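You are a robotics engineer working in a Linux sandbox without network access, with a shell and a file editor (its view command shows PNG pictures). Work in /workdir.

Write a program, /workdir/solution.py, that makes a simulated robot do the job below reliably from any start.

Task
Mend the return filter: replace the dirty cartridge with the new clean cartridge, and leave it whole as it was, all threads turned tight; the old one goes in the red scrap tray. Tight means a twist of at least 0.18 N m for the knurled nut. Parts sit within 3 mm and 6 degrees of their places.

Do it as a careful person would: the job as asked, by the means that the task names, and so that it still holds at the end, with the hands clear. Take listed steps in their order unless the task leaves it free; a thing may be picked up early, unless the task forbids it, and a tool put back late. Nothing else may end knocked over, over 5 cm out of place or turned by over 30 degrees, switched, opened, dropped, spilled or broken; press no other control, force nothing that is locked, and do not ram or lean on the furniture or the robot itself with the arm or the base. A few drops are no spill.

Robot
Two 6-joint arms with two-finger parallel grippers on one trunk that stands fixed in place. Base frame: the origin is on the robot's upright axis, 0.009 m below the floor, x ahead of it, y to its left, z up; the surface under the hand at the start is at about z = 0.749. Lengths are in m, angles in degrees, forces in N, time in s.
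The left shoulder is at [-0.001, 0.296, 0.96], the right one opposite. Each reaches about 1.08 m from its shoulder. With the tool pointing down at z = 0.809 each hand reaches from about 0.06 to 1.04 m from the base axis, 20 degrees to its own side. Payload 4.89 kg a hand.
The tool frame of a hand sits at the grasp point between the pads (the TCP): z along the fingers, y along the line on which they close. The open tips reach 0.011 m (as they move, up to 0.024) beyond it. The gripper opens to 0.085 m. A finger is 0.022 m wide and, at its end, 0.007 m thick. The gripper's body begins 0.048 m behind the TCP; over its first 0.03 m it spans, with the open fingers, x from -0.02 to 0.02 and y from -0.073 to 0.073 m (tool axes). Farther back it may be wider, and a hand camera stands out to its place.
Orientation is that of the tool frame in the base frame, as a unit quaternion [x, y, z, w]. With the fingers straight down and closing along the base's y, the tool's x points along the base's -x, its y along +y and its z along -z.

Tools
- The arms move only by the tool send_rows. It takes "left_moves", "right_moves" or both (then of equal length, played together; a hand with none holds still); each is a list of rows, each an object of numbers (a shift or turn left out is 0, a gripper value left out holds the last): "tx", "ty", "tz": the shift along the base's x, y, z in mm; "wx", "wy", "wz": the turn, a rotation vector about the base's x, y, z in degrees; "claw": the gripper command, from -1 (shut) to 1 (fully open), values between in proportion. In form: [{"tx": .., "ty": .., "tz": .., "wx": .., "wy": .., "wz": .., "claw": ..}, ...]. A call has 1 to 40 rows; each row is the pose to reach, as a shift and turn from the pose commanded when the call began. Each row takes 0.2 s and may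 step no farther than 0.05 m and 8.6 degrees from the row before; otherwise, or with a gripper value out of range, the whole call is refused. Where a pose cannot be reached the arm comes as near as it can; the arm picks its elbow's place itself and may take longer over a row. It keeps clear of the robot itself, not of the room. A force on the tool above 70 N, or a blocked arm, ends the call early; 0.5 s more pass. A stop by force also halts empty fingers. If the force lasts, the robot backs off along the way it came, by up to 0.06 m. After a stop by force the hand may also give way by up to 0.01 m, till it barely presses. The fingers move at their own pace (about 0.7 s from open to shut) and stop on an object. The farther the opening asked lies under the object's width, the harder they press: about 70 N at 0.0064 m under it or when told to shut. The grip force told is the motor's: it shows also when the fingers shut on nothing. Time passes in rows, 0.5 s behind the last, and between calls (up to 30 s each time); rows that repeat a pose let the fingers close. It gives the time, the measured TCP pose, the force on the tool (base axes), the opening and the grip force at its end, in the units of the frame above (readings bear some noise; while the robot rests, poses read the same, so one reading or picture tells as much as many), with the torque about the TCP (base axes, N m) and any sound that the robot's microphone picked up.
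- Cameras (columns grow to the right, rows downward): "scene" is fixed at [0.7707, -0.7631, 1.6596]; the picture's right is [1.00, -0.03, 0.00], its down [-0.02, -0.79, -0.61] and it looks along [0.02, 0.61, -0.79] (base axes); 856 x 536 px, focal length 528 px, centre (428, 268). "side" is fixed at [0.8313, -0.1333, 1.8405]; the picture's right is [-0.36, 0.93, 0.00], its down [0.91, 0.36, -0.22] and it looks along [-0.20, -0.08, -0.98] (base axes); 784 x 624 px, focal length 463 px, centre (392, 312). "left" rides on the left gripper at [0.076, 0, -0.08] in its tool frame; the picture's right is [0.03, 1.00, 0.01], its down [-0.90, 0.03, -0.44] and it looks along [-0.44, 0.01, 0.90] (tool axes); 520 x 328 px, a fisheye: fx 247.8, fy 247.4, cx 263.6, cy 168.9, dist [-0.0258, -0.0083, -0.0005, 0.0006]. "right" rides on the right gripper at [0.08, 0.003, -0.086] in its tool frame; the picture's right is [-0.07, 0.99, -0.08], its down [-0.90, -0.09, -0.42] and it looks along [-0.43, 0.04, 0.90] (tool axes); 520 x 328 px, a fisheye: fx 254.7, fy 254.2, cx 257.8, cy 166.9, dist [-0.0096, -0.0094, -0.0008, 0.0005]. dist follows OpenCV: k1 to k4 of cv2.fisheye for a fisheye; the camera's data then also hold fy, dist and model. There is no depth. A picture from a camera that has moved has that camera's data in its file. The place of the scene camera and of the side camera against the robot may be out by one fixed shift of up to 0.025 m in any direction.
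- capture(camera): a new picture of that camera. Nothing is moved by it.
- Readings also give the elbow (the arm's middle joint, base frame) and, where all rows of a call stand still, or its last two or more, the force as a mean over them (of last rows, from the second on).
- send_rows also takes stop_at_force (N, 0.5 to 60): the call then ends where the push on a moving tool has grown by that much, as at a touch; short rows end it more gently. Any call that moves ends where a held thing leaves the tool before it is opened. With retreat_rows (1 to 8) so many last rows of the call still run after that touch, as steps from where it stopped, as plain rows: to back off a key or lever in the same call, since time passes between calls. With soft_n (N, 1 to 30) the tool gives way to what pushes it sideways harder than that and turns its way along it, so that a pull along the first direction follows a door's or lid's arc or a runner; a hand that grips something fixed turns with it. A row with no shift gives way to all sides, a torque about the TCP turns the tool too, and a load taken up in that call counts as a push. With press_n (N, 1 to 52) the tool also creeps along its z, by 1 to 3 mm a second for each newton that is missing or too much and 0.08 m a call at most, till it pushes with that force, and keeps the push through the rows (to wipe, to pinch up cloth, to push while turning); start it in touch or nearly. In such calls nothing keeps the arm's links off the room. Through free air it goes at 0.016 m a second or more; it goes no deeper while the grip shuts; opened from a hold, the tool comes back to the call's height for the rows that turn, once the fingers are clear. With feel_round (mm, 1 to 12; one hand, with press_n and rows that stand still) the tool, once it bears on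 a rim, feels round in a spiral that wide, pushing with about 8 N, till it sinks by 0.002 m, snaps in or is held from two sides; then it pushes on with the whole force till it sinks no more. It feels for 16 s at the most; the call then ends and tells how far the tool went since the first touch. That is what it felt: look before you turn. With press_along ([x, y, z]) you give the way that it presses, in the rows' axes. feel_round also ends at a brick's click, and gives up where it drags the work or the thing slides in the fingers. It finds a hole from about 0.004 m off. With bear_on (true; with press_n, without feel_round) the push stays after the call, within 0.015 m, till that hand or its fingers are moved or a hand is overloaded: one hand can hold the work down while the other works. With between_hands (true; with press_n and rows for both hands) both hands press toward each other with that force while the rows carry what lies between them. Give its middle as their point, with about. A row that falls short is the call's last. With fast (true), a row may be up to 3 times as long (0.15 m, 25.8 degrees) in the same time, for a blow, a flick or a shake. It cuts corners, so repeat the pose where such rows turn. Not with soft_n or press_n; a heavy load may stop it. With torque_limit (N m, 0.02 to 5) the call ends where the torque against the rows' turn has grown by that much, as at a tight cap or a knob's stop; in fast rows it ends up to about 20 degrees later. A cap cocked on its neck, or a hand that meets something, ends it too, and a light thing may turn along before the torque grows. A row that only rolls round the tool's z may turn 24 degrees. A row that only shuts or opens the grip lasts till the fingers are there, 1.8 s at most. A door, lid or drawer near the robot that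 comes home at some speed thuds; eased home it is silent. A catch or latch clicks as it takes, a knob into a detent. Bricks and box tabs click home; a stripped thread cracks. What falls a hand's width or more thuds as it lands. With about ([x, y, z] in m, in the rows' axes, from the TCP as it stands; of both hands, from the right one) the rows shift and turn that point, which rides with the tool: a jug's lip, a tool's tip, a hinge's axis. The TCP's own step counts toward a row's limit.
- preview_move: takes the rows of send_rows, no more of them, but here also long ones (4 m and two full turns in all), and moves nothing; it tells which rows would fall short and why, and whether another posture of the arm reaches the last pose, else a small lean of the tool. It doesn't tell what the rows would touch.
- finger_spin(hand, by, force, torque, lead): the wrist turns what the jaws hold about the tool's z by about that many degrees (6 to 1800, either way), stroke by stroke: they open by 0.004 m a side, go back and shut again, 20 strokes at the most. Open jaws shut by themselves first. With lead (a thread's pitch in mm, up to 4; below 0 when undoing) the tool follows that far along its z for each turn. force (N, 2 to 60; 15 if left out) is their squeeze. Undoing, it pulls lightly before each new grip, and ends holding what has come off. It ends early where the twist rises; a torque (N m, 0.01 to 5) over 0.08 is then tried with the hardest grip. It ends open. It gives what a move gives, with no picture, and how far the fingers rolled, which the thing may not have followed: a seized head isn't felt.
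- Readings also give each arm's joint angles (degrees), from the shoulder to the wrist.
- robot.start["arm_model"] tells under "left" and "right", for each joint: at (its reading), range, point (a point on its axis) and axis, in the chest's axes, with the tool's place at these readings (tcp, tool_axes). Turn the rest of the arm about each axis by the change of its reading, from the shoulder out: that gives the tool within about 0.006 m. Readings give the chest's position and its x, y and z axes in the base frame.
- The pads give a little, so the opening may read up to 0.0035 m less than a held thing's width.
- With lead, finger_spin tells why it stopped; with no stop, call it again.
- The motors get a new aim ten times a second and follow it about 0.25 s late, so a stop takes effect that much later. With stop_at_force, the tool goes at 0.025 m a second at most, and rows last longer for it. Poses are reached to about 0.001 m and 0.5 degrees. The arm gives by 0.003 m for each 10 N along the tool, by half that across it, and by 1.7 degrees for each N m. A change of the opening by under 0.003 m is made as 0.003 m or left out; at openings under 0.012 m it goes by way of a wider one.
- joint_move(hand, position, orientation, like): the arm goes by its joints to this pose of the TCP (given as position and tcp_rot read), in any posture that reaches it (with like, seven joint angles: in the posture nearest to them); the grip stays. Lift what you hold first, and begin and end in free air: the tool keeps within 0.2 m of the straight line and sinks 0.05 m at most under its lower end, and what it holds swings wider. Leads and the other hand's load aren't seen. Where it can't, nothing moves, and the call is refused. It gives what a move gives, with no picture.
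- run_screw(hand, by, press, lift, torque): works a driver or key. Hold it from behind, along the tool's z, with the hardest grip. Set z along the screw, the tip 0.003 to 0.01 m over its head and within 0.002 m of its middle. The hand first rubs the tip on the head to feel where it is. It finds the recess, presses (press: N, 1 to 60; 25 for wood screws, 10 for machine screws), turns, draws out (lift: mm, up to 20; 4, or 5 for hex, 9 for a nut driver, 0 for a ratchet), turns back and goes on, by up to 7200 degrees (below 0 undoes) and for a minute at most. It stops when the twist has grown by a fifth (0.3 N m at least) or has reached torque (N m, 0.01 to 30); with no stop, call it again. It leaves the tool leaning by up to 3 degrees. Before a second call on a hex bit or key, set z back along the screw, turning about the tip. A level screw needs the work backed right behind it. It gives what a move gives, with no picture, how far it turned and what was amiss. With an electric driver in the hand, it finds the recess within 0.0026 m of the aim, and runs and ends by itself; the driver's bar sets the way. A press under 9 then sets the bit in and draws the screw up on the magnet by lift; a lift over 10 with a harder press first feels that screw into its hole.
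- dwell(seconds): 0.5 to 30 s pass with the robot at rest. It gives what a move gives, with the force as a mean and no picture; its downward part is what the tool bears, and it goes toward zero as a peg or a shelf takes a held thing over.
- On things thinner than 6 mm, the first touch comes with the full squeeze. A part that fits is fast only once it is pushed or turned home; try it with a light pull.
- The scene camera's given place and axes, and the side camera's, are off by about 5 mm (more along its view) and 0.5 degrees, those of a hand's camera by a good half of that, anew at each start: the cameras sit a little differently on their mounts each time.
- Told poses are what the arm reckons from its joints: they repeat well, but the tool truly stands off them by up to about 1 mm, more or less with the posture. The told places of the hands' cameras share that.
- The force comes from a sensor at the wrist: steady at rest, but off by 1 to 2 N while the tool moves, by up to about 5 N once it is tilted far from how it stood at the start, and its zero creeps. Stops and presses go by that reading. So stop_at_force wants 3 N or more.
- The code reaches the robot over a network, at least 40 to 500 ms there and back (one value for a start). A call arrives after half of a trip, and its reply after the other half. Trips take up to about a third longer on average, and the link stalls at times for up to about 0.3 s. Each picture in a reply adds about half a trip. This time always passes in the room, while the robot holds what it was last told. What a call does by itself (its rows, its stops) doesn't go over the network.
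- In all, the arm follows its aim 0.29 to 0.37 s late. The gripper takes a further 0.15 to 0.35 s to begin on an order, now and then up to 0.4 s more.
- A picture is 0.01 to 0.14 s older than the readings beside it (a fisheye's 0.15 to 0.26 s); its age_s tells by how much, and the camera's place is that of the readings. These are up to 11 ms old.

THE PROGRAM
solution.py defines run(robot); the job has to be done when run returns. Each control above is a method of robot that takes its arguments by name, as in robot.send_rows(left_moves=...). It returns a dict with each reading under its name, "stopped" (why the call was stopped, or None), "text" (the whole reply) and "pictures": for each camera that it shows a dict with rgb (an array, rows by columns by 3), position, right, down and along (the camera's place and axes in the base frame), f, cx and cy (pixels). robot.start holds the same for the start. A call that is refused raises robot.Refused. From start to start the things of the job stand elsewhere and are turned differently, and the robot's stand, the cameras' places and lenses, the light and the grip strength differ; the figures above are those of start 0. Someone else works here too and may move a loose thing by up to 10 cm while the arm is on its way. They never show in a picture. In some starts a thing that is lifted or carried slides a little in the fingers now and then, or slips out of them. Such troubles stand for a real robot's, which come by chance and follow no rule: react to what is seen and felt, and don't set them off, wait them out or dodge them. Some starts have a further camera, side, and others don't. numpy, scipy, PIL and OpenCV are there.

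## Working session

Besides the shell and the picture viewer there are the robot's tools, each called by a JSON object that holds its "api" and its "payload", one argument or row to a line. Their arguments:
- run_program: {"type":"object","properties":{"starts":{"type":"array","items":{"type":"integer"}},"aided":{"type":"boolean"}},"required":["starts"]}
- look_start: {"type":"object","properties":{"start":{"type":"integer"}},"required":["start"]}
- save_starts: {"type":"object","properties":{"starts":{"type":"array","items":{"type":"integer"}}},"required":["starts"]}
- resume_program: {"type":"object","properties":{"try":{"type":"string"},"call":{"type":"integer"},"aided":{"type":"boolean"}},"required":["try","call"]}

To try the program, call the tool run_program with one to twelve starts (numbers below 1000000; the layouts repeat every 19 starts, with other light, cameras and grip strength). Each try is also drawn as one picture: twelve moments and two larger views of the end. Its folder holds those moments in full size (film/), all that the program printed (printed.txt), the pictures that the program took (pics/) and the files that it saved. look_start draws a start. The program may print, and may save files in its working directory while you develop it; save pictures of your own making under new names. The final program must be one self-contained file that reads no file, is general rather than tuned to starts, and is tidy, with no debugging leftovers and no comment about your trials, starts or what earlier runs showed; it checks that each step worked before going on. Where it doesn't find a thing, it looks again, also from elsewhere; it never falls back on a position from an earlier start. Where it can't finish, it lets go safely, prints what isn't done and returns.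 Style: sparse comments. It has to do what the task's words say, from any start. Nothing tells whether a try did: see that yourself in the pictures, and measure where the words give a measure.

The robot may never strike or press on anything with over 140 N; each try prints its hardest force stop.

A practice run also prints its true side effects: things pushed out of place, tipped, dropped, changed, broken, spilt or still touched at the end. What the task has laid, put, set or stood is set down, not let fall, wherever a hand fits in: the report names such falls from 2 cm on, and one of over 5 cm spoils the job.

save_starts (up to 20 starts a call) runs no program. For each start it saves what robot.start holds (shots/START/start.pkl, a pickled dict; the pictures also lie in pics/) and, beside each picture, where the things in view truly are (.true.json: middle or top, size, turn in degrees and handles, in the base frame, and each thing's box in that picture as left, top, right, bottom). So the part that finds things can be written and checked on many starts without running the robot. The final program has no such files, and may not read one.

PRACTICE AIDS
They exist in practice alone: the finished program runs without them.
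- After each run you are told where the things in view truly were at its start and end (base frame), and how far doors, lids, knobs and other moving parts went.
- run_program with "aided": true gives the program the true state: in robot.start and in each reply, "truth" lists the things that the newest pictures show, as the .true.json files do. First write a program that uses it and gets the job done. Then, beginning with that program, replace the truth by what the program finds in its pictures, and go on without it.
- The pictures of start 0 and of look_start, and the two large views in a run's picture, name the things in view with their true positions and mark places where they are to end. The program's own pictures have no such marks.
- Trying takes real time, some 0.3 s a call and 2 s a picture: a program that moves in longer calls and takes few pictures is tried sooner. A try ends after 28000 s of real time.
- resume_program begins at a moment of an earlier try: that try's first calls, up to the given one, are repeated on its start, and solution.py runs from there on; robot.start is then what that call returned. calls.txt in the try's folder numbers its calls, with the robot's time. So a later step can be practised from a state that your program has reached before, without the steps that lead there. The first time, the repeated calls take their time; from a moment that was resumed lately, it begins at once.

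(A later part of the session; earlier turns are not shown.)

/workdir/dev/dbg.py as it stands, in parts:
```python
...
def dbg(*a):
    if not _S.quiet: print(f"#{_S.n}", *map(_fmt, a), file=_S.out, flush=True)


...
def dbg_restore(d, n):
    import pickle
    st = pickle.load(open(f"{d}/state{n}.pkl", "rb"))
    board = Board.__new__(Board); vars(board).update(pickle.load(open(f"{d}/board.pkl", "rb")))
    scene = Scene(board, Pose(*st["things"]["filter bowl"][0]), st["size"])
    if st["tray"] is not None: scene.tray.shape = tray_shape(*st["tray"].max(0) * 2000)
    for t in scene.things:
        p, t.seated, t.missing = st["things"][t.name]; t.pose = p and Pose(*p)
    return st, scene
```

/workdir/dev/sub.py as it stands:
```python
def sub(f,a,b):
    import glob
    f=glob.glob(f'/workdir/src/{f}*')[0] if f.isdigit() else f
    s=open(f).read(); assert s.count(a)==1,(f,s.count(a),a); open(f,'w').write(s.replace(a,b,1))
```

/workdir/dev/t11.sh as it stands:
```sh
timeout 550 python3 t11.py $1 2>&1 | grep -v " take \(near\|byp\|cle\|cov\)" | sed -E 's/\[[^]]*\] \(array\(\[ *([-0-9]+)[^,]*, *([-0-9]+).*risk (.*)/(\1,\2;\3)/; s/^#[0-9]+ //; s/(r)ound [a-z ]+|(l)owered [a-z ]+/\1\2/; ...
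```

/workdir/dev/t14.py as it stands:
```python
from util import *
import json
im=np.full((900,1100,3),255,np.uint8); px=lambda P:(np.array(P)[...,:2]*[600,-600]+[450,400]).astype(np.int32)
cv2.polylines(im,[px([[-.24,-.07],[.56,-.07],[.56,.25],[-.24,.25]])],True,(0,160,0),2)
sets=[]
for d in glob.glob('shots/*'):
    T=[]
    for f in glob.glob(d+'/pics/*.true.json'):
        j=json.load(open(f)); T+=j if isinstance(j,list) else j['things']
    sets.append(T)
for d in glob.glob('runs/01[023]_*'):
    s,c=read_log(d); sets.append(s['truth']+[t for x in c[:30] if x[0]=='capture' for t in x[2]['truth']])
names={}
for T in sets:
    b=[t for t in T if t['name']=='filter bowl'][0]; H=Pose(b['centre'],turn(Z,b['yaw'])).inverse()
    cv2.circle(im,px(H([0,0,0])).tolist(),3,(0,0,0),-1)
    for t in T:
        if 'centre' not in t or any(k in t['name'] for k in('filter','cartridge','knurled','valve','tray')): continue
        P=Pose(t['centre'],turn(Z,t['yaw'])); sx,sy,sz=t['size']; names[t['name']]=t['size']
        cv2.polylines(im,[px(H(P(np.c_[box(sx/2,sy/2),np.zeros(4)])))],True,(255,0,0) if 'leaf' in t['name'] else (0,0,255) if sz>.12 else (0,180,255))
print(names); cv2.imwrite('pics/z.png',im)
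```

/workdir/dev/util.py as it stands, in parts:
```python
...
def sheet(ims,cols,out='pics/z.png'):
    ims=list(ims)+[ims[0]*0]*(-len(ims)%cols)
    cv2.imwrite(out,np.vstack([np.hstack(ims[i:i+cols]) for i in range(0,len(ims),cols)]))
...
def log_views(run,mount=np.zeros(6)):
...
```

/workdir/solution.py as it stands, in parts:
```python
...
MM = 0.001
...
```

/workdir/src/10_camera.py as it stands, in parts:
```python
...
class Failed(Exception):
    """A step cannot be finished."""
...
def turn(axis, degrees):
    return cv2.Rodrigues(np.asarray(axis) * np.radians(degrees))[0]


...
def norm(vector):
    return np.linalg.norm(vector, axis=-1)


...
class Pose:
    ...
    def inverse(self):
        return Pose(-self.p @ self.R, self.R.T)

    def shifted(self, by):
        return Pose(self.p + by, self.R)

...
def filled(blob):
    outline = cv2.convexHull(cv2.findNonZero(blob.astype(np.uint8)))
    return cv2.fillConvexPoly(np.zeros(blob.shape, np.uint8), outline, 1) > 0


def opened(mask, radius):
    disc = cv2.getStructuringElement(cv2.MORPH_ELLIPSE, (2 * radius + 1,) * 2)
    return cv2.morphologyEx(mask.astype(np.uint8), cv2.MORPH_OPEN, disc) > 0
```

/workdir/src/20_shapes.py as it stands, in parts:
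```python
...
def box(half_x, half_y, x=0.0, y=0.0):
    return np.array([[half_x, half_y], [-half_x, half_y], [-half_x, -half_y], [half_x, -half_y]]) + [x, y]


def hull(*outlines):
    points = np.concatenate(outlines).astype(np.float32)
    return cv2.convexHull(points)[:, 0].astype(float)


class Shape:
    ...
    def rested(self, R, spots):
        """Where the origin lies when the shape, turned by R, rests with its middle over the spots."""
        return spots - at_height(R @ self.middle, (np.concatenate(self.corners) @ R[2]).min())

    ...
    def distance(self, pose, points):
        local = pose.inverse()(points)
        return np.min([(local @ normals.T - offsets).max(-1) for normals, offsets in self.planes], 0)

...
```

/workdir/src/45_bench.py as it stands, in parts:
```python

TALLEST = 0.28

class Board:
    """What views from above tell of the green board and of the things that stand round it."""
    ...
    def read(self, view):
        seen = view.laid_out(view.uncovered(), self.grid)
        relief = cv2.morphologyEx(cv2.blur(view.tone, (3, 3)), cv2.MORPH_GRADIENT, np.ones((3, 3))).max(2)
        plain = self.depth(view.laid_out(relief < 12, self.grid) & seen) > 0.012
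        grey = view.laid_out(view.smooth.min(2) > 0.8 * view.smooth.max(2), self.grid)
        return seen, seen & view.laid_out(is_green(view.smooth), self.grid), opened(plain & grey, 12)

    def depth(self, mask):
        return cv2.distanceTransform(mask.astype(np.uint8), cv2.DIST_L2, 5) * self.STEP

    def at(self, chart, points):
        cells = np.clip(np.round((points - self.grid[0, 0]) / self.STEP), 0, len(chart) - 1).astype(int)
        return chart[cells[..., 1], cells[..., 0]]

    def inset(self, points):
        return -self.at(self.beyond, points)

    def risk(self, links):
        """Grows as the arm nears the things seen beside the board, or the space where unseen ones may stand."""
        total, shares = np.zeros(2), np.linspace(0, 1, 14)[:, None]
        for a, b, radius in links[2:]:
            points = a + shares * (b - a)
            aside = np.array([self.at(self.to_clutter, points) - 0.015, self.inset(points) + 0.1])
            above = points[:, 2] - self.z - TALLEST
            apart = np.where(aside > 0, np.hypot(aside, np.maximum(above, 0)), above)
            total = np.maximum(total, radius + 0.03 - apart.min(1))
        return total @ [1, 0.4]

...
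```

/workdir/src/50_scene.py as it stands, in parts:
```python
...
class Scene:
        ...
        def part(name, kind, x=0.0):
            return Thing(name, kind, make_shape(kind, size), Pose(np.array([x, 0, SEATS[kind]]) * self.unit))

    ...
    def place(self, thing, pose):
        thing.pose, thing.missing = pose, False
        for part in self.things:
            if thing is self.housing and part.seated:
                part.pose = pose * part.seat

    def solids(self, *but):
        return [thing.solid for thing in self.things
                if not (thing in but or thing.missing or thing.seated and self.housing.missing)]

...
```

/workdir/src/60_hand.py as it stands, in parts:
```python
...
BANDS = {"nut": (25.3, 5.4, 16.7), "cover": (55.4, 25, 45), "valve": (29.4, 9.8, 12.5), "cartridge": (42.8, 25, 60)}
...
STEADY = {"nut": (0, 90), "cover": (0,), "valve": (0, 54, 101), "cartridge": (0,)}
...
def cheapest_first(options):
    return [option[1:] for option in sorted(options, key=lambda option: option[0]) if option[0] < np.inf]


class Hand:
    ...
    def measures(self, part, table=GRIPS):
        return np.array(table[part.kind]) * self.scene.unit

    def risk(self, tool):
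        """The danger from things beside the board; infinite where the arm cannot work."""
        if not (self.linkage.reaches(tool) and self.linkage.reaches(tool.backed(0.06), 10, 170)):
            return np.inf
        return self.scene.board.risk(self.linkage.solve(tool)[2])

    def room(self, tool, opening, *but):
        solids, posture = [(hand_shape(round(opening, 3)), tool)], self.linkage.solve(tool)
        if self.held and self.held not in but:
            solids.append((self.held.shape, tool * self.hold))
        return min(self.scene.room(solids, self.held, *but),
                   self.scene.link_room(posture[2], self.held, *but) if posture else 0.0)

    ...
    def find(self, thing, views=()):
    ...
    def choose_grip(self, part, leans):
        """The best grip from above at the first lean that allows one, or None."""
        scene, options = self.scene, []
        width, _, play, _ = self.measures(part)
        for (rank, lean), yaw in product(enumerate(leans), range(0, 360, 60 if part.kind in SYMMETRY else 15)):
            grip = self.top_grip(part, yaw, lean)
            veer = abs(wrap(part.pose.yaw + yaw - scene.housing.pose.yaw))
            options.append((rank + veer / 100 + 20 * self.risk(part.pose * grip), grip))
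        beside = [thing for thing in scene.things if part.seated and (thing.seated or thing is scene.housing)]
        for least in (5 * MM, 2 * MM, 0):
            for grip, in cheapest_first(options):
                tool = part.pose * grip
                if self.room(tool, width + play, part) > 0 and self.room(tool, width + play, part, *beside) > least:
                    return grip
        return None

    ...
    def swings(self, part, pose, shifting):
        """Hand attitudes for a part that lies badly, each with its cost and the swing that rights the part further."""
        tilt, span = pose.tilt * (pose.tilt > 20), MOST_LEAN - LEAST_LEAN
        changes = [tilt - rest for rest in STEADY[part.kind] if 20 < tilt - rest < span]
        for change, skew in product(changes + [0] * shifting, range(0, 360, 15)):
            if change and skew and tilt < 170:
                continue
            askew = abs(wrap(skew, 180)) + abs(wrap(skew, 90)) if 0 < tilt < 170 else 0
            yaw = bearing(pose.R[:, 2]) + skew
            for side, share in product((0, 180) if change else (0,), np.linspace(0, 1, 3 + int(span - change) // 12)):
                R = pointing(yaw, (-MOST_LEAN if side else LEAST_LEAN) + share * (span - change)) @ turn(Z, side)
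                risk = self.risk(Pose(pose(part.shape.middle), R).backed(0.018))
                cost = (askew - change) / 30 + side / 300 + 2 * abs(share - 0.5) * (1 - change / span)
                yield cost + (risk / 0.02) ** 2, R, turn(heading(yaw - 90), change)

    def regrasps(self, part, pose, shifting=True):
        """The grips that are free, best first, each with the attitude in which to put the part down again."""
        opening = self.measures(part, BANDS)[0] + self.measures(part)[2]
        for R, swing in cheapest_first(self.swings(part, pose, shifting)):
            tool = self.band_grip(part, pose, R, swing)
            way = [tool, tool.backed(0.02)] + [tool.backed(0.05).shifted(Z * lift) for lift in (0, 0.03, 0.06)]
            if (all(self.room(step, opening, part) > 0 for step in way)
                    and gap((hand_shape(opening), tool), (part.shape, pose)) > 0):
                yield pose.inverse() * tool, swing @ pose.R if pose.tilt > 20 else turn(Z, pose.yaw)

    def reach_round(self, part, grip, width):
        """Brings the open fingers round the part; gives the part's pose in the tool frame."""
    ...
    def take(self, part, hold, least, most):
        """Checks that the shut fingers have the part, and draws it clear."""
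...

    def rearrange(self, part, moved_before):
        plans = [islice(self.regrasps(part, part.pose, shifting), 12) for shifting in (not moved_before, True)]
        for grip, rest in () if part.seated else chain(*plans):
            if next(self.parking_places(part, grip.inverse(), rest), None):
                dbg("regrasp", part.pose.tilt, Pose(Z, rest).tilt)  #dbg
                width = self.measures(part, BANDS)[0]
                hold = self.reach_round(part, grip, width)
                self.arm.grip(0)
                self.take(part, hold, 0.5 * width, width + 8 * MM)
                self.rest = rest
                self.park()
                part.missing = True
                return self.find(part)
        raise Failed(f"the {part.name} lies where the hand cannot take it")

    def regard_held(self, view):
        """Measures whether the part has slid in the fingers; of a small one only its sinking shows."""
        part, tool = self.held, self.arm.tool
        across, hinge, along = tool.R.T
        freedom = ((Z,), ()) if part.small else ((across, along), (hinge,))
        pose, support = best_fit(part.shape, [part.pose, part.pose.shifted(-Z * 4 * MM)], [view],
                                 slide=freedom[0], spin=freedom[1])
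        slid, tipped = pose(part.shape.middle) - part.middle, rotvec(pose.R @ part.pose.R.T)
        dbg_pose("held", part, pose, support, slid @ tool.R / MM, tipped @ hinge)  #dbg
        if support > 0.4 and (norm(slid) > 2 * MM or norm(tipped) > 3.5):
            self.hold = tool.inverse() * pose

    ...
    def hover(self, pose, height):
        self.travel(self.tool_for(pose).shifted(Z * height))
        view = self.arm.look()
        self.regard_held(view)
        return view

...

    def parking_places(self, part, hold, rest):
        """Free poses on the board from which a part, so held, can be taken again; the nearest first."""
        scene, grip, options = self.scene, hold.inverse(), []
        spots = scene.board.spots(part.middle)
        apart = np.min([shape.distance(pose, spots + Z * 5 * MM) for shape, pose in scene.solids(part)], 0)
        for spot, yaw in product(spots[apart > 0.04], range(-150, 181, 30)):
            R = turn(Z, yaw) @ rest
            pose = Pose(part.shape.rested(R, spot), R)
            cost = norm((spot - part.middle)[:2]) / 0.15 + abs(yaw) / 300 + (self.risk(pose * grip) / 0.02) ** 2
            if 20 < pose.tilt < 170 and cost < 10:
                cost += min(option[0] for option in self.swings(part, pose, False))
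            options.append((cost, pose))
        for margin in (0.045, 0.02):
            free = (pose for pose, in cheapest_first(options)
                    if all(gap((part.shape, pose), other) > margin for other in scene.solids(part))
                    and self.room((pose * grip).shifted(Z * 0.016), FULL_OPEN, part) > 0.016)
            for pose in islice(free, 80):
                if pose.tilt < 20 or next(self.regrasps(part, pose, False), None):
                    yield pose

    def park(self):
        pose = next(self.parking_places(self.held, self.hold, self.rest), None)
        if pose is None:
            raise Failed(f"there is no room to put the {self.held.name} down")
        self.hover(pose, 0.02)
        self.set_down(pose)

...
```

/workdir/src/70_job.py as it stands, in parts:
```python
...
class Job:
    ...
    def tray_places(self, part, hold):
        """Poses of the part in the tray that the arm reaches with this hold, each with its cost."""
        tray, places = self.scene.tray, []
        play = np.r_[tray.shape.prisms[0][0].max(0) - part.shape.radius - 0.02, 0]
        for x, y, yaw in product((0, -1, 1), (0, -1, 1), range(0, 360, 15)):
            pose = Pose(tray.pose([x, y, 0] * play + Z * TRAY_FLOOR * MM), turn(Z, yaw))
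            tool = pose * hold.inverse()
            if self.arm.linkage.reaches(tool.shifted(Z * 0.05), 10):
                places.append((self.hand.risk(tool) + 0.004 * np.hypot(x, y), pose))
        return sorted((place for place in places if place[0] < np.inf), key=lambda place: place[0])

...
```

View /workdir/pics/z.png

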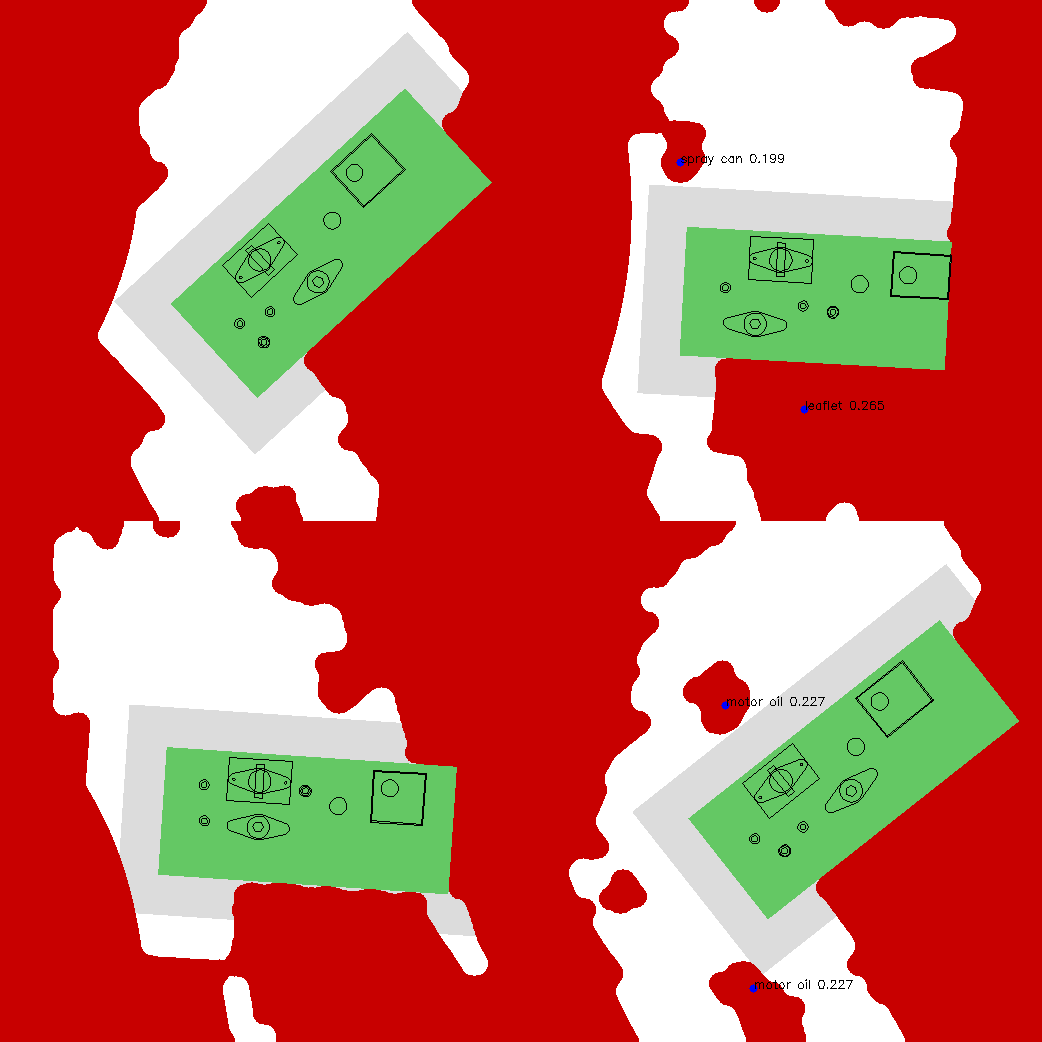

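```bash
cd /workdir/dev && ls ../shots/3 ../shots/3/* | head -20; sed -i "s|glob.glob(d+'/pics/\*.true.json')|glob.glob(d+'/**/*.true.json',recursive=True)|; s|^for T in sets:|for T in [T for T in sets if any(t['name']=='filter bowl' for t in T)]:|" t14.py && python3 t14.py
```

```text
../shots/3/start.pkl

../shots/3:
pics
start.pkl

../shots/3/pics:
000_left.json
000_left.png
000_left.true.json
000_right.json
000_right.png
000_right.true.json
000_scene.json
000_scene.png
000_scene.true.json
000_side.json
000_side.png
000_side.true.json
{'motor oil bottle': [0.117, 0.058, 0.227], 'soap dispenser': [0.078, 0.05, 0.165], 'degreaser spray bottle': [0.111, 0.058, 0.27], 'gear pump': [0.11, 0.085, 0.123], 'spray can': [0.066, 0.066, 0.199], 'leaflet': [0.42, 0.193, 0.265], 'water jug': [0.084, 0.084, 0.11], 'two-way radio': [0.058, 0.034, 0.185]}
```

View /workdir/pics/z.png

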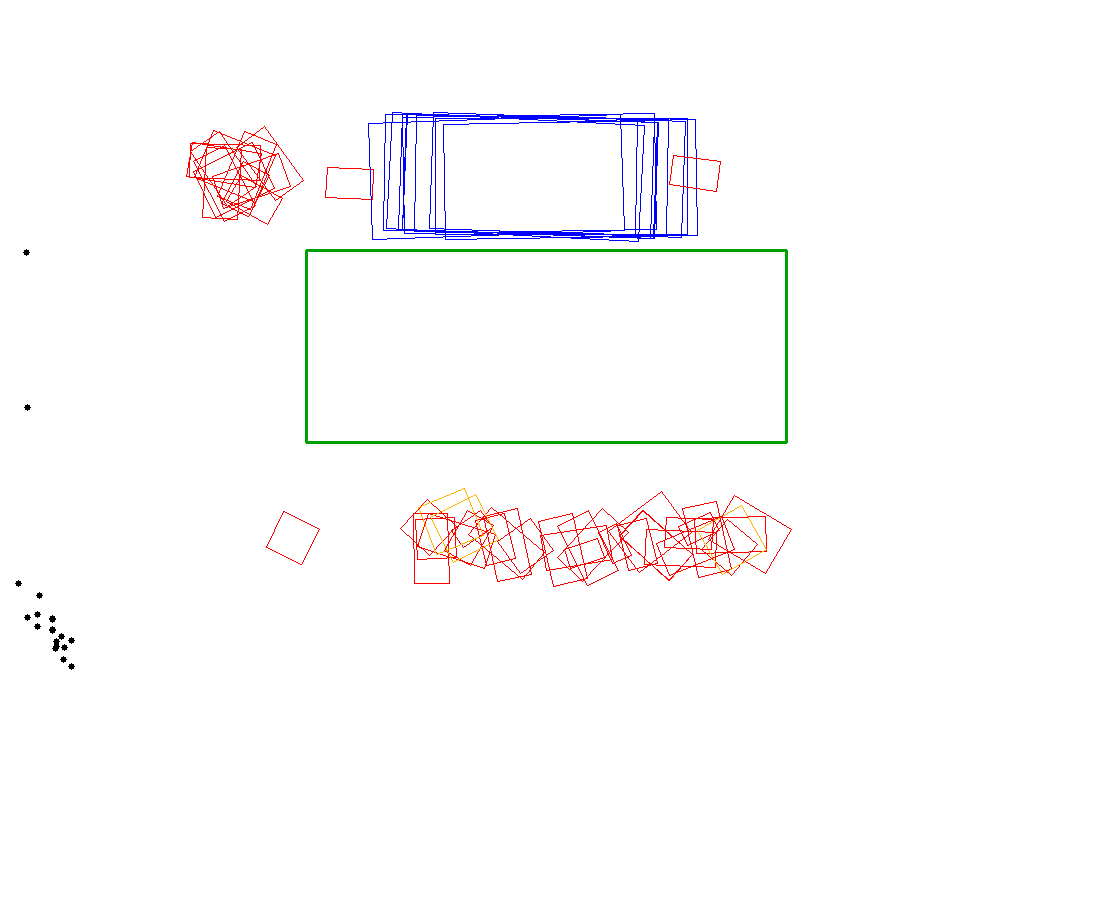

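```bash
cd /workdir/dev && python3 - <<'E'
from sub import sub
sub('45','''        self.to_clutter = self.depth(~opened((plain == 0) & (self.beyond > 0), 11))
''','''        bench = (seen > 0) & filled((self.beyond < 0) | (plain > 0) & (self.beyond < 0.3))
        self.to_clutter = self.depth(~(opened((plain == 0) & (self.beyond > 0), 11) & bench))
''')
sub('45','return total @ [1, 0.4]','return total[0] + 0.022 * np.tanh(total[1] / 0.055)')
sub('55','(-0.1, 0.25, 0)','(-0.16, 0.27, 0)')
E
cat > t13.py <<'E'
from util import *
ims=[]
for d in sorted(glob.glob('runs/01[03]_*')):
    start,V=log_views(d); V=V[:6]; T=start['truth']+[t for v in V for t in v.truth]
    c=np.array([t for t in T if t['name']=='filter bowl'][0]['centre'])-Z*.038
    b=Board(V,c)
    if os.path.exists(d+'/board.pkl'): pickle.dump(vars(b),open('/tmp/board_'+d[5:]+'.pkl','wb'))
    im=np.full(b.beyond.shape+(3,),255,np.uint8); im[b.beyond<0.1]=220; im[b.beyond<0]=(100,200,100); im[b.to_clutter==0]=(120,120,255)
    px=lambda P:((P-b.grid[0,0])[...,:2]/b.STEP).astype(np.int32)
    for t in T:
        if 'centre' in t and t['size'][2]>.1: sx,sy,_=t['size']; cv2.polylines(im,[px(Pose(t['centre'],turn(Z,t['yaw']))(np.c_[box(sx/2,sy/2),np.zeros(4)]))],True,(0,0,0),2)
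    cv2.putText(im,d[5:],(5,25),0,.8,0,2); ims.append(cv2.resize(im,(300,300),interpolation=cv2.INTER_AREA))
sheet(ims,4)
E
python3 t13.py; sed -i 's|pickle.load(open(f"{d}/board.pkl", "rb"))|pickle.load(open(f"/tmp/board_{d[5:]}.pkl" if "013_" in d else f"{d}/board.pkl", "rb"))|' dbg.py; bash t11.sh 0
```

```text
start2 near nut 180 [-0.042 -0.086  0.   ] 139 | 180 90 r(31,21;0.02) l(-42,-29;0.028) | 90 90 r(-11,-7;0.002) l(11,7;0.019) | 90 1.708e-06 r(-24,-16;0.026) l(-26,-54;0.313) r(-0,-0;0.016) time 4.0 
start2 near nut 90 [0.175 0.219 0.   ] -84 | 90 90 r(20,-27;0.068) l(-31,13;0) | 90 0 r(-23,-17;0.029) l(-24,-55;0.316) r(0,0;0.016) time 2.1 
start2 bypass valve 101 [0.142 0.09  0.   ] 128 | 101 54 r(-21,-17;0.016) l(15,12;0.006) | 54 0 r(-25,-20;0.006) l(21,3;0.01) r(-0,-0;0) time 1.7 
start2 bypass valve 54 [ 0.176 -0.099  0.   ] -113 | 54 8.538e-07 r(37,-16;0.022) l(-12,5;0.004) r(-0,-0;0.016) time 0.5 
start2 bypass valve 180 [-0.137  0.155  0.   ] -141 | 180 101 r(-25,-3;0.005) l(33,-41;0.299) | 101 54 r(-23,28;0) l(-3,-9;0.017) | 54 0 r(4,12;0.01) l(-37,14;0) r(-0,-0;0.016) time 2.7 
start2 clean cartridge 90 [0.195 0.09  0.   ] -27 | 90 90 r(-6,-12;0.017) l(-12,6;0.013) | 90 8.538e-07 r(50,-25;0.022) l(-33,-1;0.015) r(-0,0;0.015) time 1.9 
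start2 cover 95 [ 0.019 -0.09   0.   ] 18 | 95 95 r(-4,12;0.018) l(-2,-13;0.008) | 95 8.538e-07 r(-7,-33;0.017) l(59,-12;0.044) r(-0,-0;0.018) time 3.6 
start11 near nut 180 [0.003 0.249 0.   ] 132 | 180 90 r(45,40;0.011) l(-27,9;0.061) | 90 1.479e-06 r(49,-16;0.086) l(-37,-7;0.009) r(0,-0;0.059) time 1.9 
start11 near nut 90 [0.06  0.009 0.   ] 170 FAILED the near nut lies where the hand cannot take it time 0.8 
start11 bypass valve 101 [0.206 0.227 0.   ] 85 | 101 101 r(33,-3;0.004) l(27,-19;0.005) | 101 54 r(-0,0;0.002) l(-4,-46;0.007) | 54 0 r(-0,-2;0) l(-51,-23;0.27) r(0,-0;0) time 3.0 
start11 bypass valve 54 [-0.059  0.118  0.   ] -130 | 54 54 r(13,-2;0.002) l(13,-2;0) | 54 8.538e-07 r(24,-20;0.001) l(-3,-21;0) r(-0,-0;0) time 2.4 
start11 bypass valve 180 [0.183 0.175 0.   ] -60 | 180 101 r(29,-28;0) l(-9,-36;0.049) | 101 54 r(0,0;0) l(-11,-44;0.035) | 54 0 r(-0,-2;0) l(-40,-40;0.258) r(0,-0;0) time 3.4 
start11 clean cartridge 90 [ 0.201 -0.08   0.   ] -4 | 90 90 r(0,3;0.02) l(-2,-1;0.01) | 90 8.538e-07 r(-30,-14;0.002) l(56,-3;0.039) r(-0,-0;0.01) time 1.7 
start11 cover 95 [-0.031  0.135  0.   ] 119 | 95 95 r(11,6;0) l(-6,11;0.037) | 95 0 r(14,-26;0.012) l(-33,-55;0.272) r(-0,-0;0.009) time 2.6 
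start4 near nut 180 [0.227 0.028 0.   ] -18 | 180 180 r(-1,-2;0.053) l(-2,-1;0.001) | 180 90 r(29,-1;0) l(-60,3;0.176) | 90 0 r(60,-3;0) l(26,13;0) r(-0,0;0.037) time 2.8 
start4 near nut 90 [0.102 0.225 0.   ] -52 | 90 90 r(64,9;0.007) l(60,-24;0.022) | 90 8.538e-07 r(24,3;0.002) l(60,-24;0.022) r(0,-0;0) time 1.8 
start4 bypass valve 101 [0.232 0.075 0.   ] 69 | 101 101 r(10,-13;0.038) l(13,10;0.072) | 101 54 r(3,8;0.083) l(-43,-34;0.288) | 54 0 r(12,9;0.074) l(-13,-35;0.081) r(0,-0;0.087) time 3.6 
start4 bypass valve 54 [0.098 0.248 0.   ] 63 | 54 54 r(53,-11;0.044) l(-36,-40;0.278) | 54 0 r(20,13;0.059) l(26,-13;0.068) r(0,0;0.09) time 2.2 
start4 bypass valve 180 [0.034 0.165 0.   ] -108 | 180 101 r(16,-11;0.051) l(-32,-49;0.268) | 101 54 r(10,15;0.066) l(-23,15;0.103) | 54 8.538e-07 r(4,-2;0.089) l(-26,-40;0.23) r(-0,0;0.087) time 4.3 
start4 clean cartridge 90 [0.062 0.175 0.   ] 89 | 90 90 r(26,-7;0.059) l(26,6;0.061) | 90 0 r(-21,-12;0.218) l(55,-33;0.009) r(0,-0;0.043) time 2.1 
start4 cover 95 [0.144 0.149 0.   ] 59 | 95 95 r(6,11;0.058) l(-6,-11;0.018) | 95 8.538e-07 r(29,-17;0) l(52,-31;0.002) r(0,-0;0.018) time 2.8 
```

View /workdir/pics/z.png

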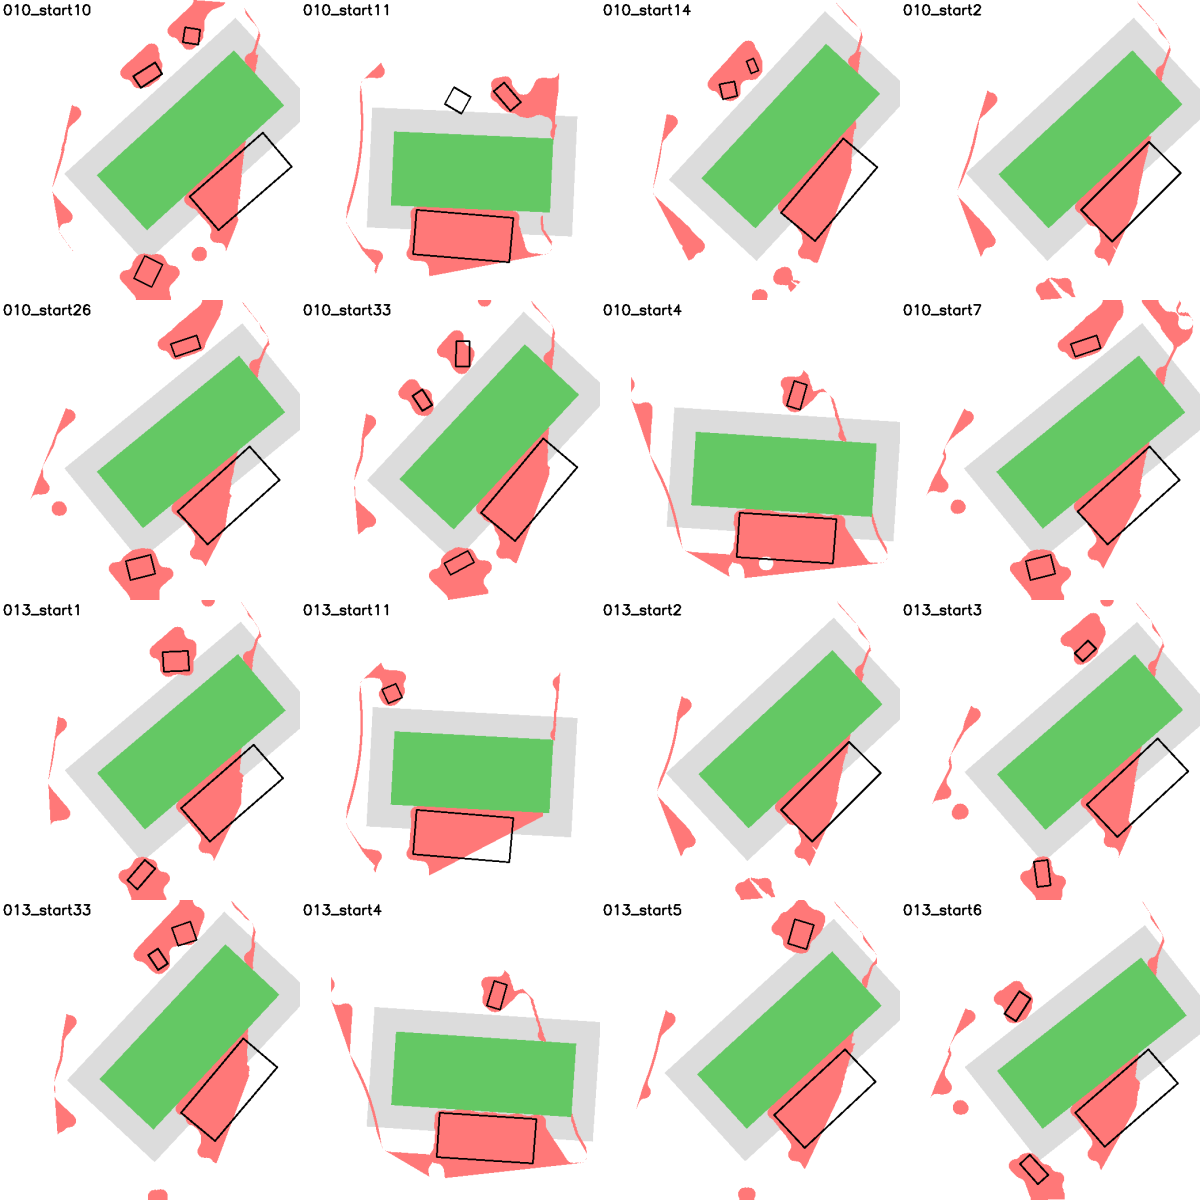

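```bash
cd /workdir/dev && python3 - <<'E'
from sub import sub
sub('45','''        bench = (seen > 0) & filled((self.beyond < 0) | (plain > 0) & (self.beyond < 0.3))
        self.to_clutter = self.depth(~(opened((plain == 0) & (self.beyond > 0), 11) & bench))
''','''        beside = (self.depth(seen > 0) > 0.02) & (self.beyond > 0) & (self.beyond < 0.3)
        self.to_clutter = self.depth(~opened((plain == 0) & beside, 11))
''')
sub('45','''            aside = np.array([self.at(self.to_clutter, points) - 0.015, self.inset(points) + 0.1])
            above = points[:, 2] - self.z - TALLEST
            apart = np.where(aside > 0, np.hypot(aside, np.maximum(above, 0)), above)
''','''            inset, height = self.inset(points), points[:, 2] - self.z
            aside, above = np.array([self.at(self.to_clutter, points) - 0.015, inset + VERGE]), height - TALLEST
            apart = np.where(aside > 0, np.hypot(aside, np.maximum(above, 0)), above)
            apart = np.maximum(apart, (height * VERGE + inset * TALLEST) / np.hypot(VERGE, TALLEST))
''')
sub('45','TALLEST = 0.28','# Things beside the board are taken to rise to this height across a verge of this width.\nTALLEST, VERGE = 0.28, 0.1')
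s=open('/workdir/src/60_hand.py').read()
a=s.index('    def parking_places('); b=s.index('        self.hover(pose, 0.02)')
s=s[:a]+'''    def parking_place(self, part, hold, rest):
        """A free pose on the board for a part so held, near by and good for taking it again; with its cost."""
        scene, grip, options = self.scene, hold.inverse(), []
        others, spots = scene.solids(part), scene.board.spots(part.middle)
        for yaw in range(-150, 181, 30):
            R = turn(Z, yaw) @ rest
            origins = part.shape.rested(R, spots)
            rim = hull((part.shape.skin @ R.T)[:, :2])
            outlines = origins[:, None] * [1, 1, 0] + np.c_[rim, np.full(len(rim), scene.board.z + 7 * MM)]
            gaps = np.min([shape.distance(pose, np.concatenate([outlines, (outlines + spots[:, None]) / 2], 1))
                           for shape, pose in others], (0, 2))
            for origin, apart in zip(origins[gaps > 0.022], gaps[gaps > 0.022]):
                pose = Pose(origin, R)
                cost = norm((origin - part.pose.p)[:2]) / 0.15 + abs(yaw) / 300 + max(0.055 - apart, 0) / 0.02
                cost += (self.risk(pose * grip) / 0.02) ** 2
                if 20 < pose.tilt < 170 and cost < 10:
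                    cost += min(option[0] for option in self.swings(part, pose, False))
                options.append((cost, cost, pose))
        free = ((cost, pose) for cost, pose in cheapest_first(options)
                if self.room((pose * grip).shifted(Z * 0.009), 0.06, part) > 0.009)
        return next(((cost, pose) for cost, pose in islice(free, 150)
                     if pose.tilt < 20 or next(self.regrasps(part, pose, False), (np.inf,))[0] < cost), (np.inf, None))

    def park(self):
        _, pose = self.parking_place(self.held, self.hold, self.rest)
        if pose is None:
            raise Failed(f"there is no room to put the {self.held.name} down")
'''+s[b:]
a=s.index('    def rearrange('); b=s.index('    def regard_held(')
s=s[:a]+'''    def rearrange(self, part, shifting):
        """Takes a part as it lies and puts it down more upright, or at least more in the open."""
        least, plan = np.inf, None
        for cost, grip, rest in chain(islice(self.regrasps(part, part.pose, False), 4),
                                      islice(self.regrasps(part, part.pose, True), 3)):
            cost += self.parking_place(part, grip.inverse(), rest)[0]
            cost += 5 * (not shifting and Pose(Z, rest).tilt > part.pose.tilt - 20)
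            if cost < least:
                least, plan = cost, (grip, rest)
        if plan is None or part.seated:
            raise Failed(f"the {part.name} lies where the hand cannot take it")
        dbg("regrasp", part.pose.tilt, round(Pose(Z, plan[1]).tilt))  #dbg
        width = self.measures(part, BANDS)[0]
        hold = self.reach_round(part, plan[0], width)
        self.arm.grip(0)
        self.take(part, hold, 0.5 * width, width + 8 * MM)
        self.rest = plan[1]
        self.park()
        part.missing = True
        self.find(part)

'''+s[b:]
open('/workdir/src/60_hand.py','w').write(s)
sub('60','''        changes = [tilt - rest for rest in STEADY[part.kind] if 20 < tilt - rest < span]
        for change, skew in product(changes + [0] * shifting, range(0, 360, 15)):
''','''        changes = [0] if shifting else [tilt - rest for rest in STEADY[part.kind] if 20 < tilt - rest < span]
        for change, skew in product(changes, range(0, 360, 15)):
''')
sub('60','cost = (askew - change) / 30 + side / 300 + 2 * abs(share - 0.5) * (1 - change / span)','cost = askew / 40 + (tilt - change) / 60 + side / 300 + abs(2 * share - 1) * (1 - change / span)')
sub('60','def regrasps(self, part, pose, shifting=True):','def regrasps(self, part, pose, shifting):')
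sub('60','for R, swing in cheapest_first(','for cost, R, swing in cheapest_first(')
sub('60','yield pose.inverse() * tool, swing','yield cost, pose.inverse() * tool, swing')
sub('60','''    return [option[1:] for option in sorted(options, key=lambda option: option[0]) if option[0] < np.inf]''','''    return sorted((option for option in options if option[0] < np.inf), key=lambda option: option[0])''')
sub('60','for grip, in cheapest_first','for _, grip in cheapest_first')
sub('60','options.append((cost, cost, pose))','options.append((cost, pose))')
sub('70','return sorted((place for place in places if place[0] < np.inf), key=lambda place: place[0])','return cheapest_first(places)')
E
python3 t13.py; bash t11.sh 0
```

```text
start2 near nut 180 [-0.042 -0.086  0.   ] 139 | 180 90 r(45,-39;0.022) l(-22,19;0) | 90 0 r(42,-36;0.022) l(-25,21;0) r(-0,-0;0.016) time 9.6 
start2 near nut 90 [0.175 0.219 0.   ] -84 | 90 90 r(13,-19;0.021) l(-23,-2;0) | 90 0 r(-22,-51;0.02) l(-33,-3;0.007) r(0,-0;0.002) time 8.0 
start2 bypass valve 101 [0.142 0.09  0.   ] 128 | 101 54 r(-21,-17;0.016) l(15,12;0.004) | 54 0 r(-18,-15;0.005) l(23,18;0.008) r(-0,-0;0) time 12.8 
start2 bypass valve 54 [ 0.176 -0.099  0.   ] -113 | 54 0 r(37,-16;0.022) l(-12,5;0.004) r(-0,-0;0.016) time 4.3 
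start2 bypass valve 180 [-0.137  0.155  0.   ] -141 | 180 101 r(-23,-10;0.005) l(48,21;0.019) | 101 54 r(-25,-11;0.006) l(17,7;0.006) | 54 0 r(-29,-12;0.011) l(19,8;0.007) r(-0,-0;0) time 23.9 
start2 clean cartridge 90 [0.195 0.09  0.   ] -27 | 90 90 r(-6,-12;0.017) l(-13,-0;0.014) | 90 0 r(33,1;0.021) l(-56,-3;0.019) r(-0,-0;0.013) time 5.2 
start2 cover 95 [ 0.019 -0.09   0.   ] 18 | 95 95 r(-4,12;0.018) l(-2,-13;0.008) | 95 95 r(-2,-13;0.008) l(-2,-13;0.008) | 95 95 r(-2,-13;0.008) l(-2,-13;0.008) | 95 95 r(-2,-13;0.008) l(-2,-13;0.008) | 95 95 r(-2,-13;0.008) l(-2,-13;0.008) | 95 95 r(-2,-13;0.008) l(-2,-13;0.008) | 95 95 r(-2,-13;0.008) l(-2,-13;0.008) FAILED the cover could not be stood up time 21.5 
start11 near nut 180 [0.003 0.249 0.   ] 132 | 180 90 r(48,43;0.003) l(-24,-5;0.019) | 90 90 r(13,2;0) l(-4,-12;0) | 90 0 r(-12,-36;0) l(-16,-49;0) | 1.708e-06 0 r(-12,-42;0) l(-12,-42;0) | 8.538e-07 0 r(-8,-32;0) l(-8,-32;0) | 8.538e-07 0 r(-6,-22;0) l(-6,-22;0) | 8.538e-07 0 r(9,-9;0) l(9,-9;0) FAILED the near nut could not be stood up time 25.1 
start11 near nut 90 [0.06  0.009 0.   ] 170 FAILED the near nut lies where the hand cannot take it time 0.4 
start11 bypass valve 101 [0.206 0.227 0.   ] 85 | 101 101 r(23,-2;0) l(21,10;0) | 101 54 r(-16,-7;0) l(-26,-12;0) | 54 0 r(14,6;0) l(-21,-31;0) r(0,-0;0) time 22.8 
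start11 bypass valve 54 [-0.059  0.118  0.   ] -130 | 54 54 r(13,-2;0.002) l(13,-2;0) | 54 0 r(24,-20;0.001) l(-20,-7;0) r(-0,-0;0) time 11.7 
start11 bypass valve 180 [0.183 0.175 0.   ] -60 | 180 101 r(-11,-45;0) l(-22,-22;0) | 101 54 r(12,13;0) l(-20,-20;0) | 54 0 r(11,11;0) l(-26,-26;0.008) r(-0,-0;0) time 42.6 
start11 clean cartridge 90 [ 0.201 -0.08   0.   ] -4 | 90 90 r(0,3;0.02) l(-2,-1;0.011) | 90 0 r(-50,-24;0) l(-18,-27;0) r(-0,0;0.01) time 4.5 
start11 cover 95 [-0.031  0.135  0.   ] 119 | 95 0 r(-29,-16;0.008) l(31,52;0.003) r(-0,-0;0) time 3.1 
start4 near nut 180 [0.227 0.028 0.   ] -18 | 180 180 r(-7,-11;0) l(7,11;0.008) | 180 180 r(13,2;0) l(10,9;0.022) | 180 180 r(22,-7;0) l(15,-17;0.024) | 180 180 r(22,-7;0) l(15,-17;0.024) | 180 180 r(22,-7;0) l(15,-17;0.024) | 180 180 r(22,-7;0) l(15,-17;0.024) | 180 180 r(22,-7;0) l(15,-17;0.024) FAILED the near nut could not be stood up time 166.8 
start4 near nut 90 [0.102 0.225 0.   ] -52 | 90 0 r(26,20;0) l(52,-21;0.012) r(-0,-0;0.017) time 4.9 
start4 bypass valve 101 [0.232 0.075 0.   ] 69 | 101 54 r(-0,0;0.001) l(28,-36;0) | 54 54 r(8,-10;0.004) l(12,-4;0) | 54 54 r(12,-4;0) l(12,-4;0) | 54 54 r(12,-4;0) l(12,-4;0) | 54 54 r(12,-4;0) l(12,-4;0) | 54 54 r(12,-4;0) l(12,-4;0) | 54 54 r(12,-4;0) l(12,-4;0) FAILED the bypass valve could not be stood up time 54.2 
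start4 bypass valve 54 [0.098 0.248 0.   ] 63 | 54 54 r(39,-20;0.021) l(39,-20;0) | 54 54 r(12,-6;0.006) l(13,0;0) | 54 54 r(13,0;0) l(13,0;0) | 54 54 r(13,0;0) l(13,0;0) | 54 54 r(13,0;0) l(13,0;0) | 54 54 r(13,0;0) l(13,0;0) | 54 54 r(13,0;0) l(13,0;0) FAILED the bypass valve could not be stood up time 47.2 
start4 bypass valve 180 [0.034 0.165 0.   ] -108 | 180 101 r(16,-11;0) l(-52,-26;0.022) | 101 101 r(12,6;0.003) l(13,-0;0.002) | 101 101 r(13,-0;0.002) l(13,-0;0.002) | 101 101 r(13,-0;0.002) l(13,-0;0.002) | 101 101 r(13,-0;0.002) l(13,-0;0.002) 
```

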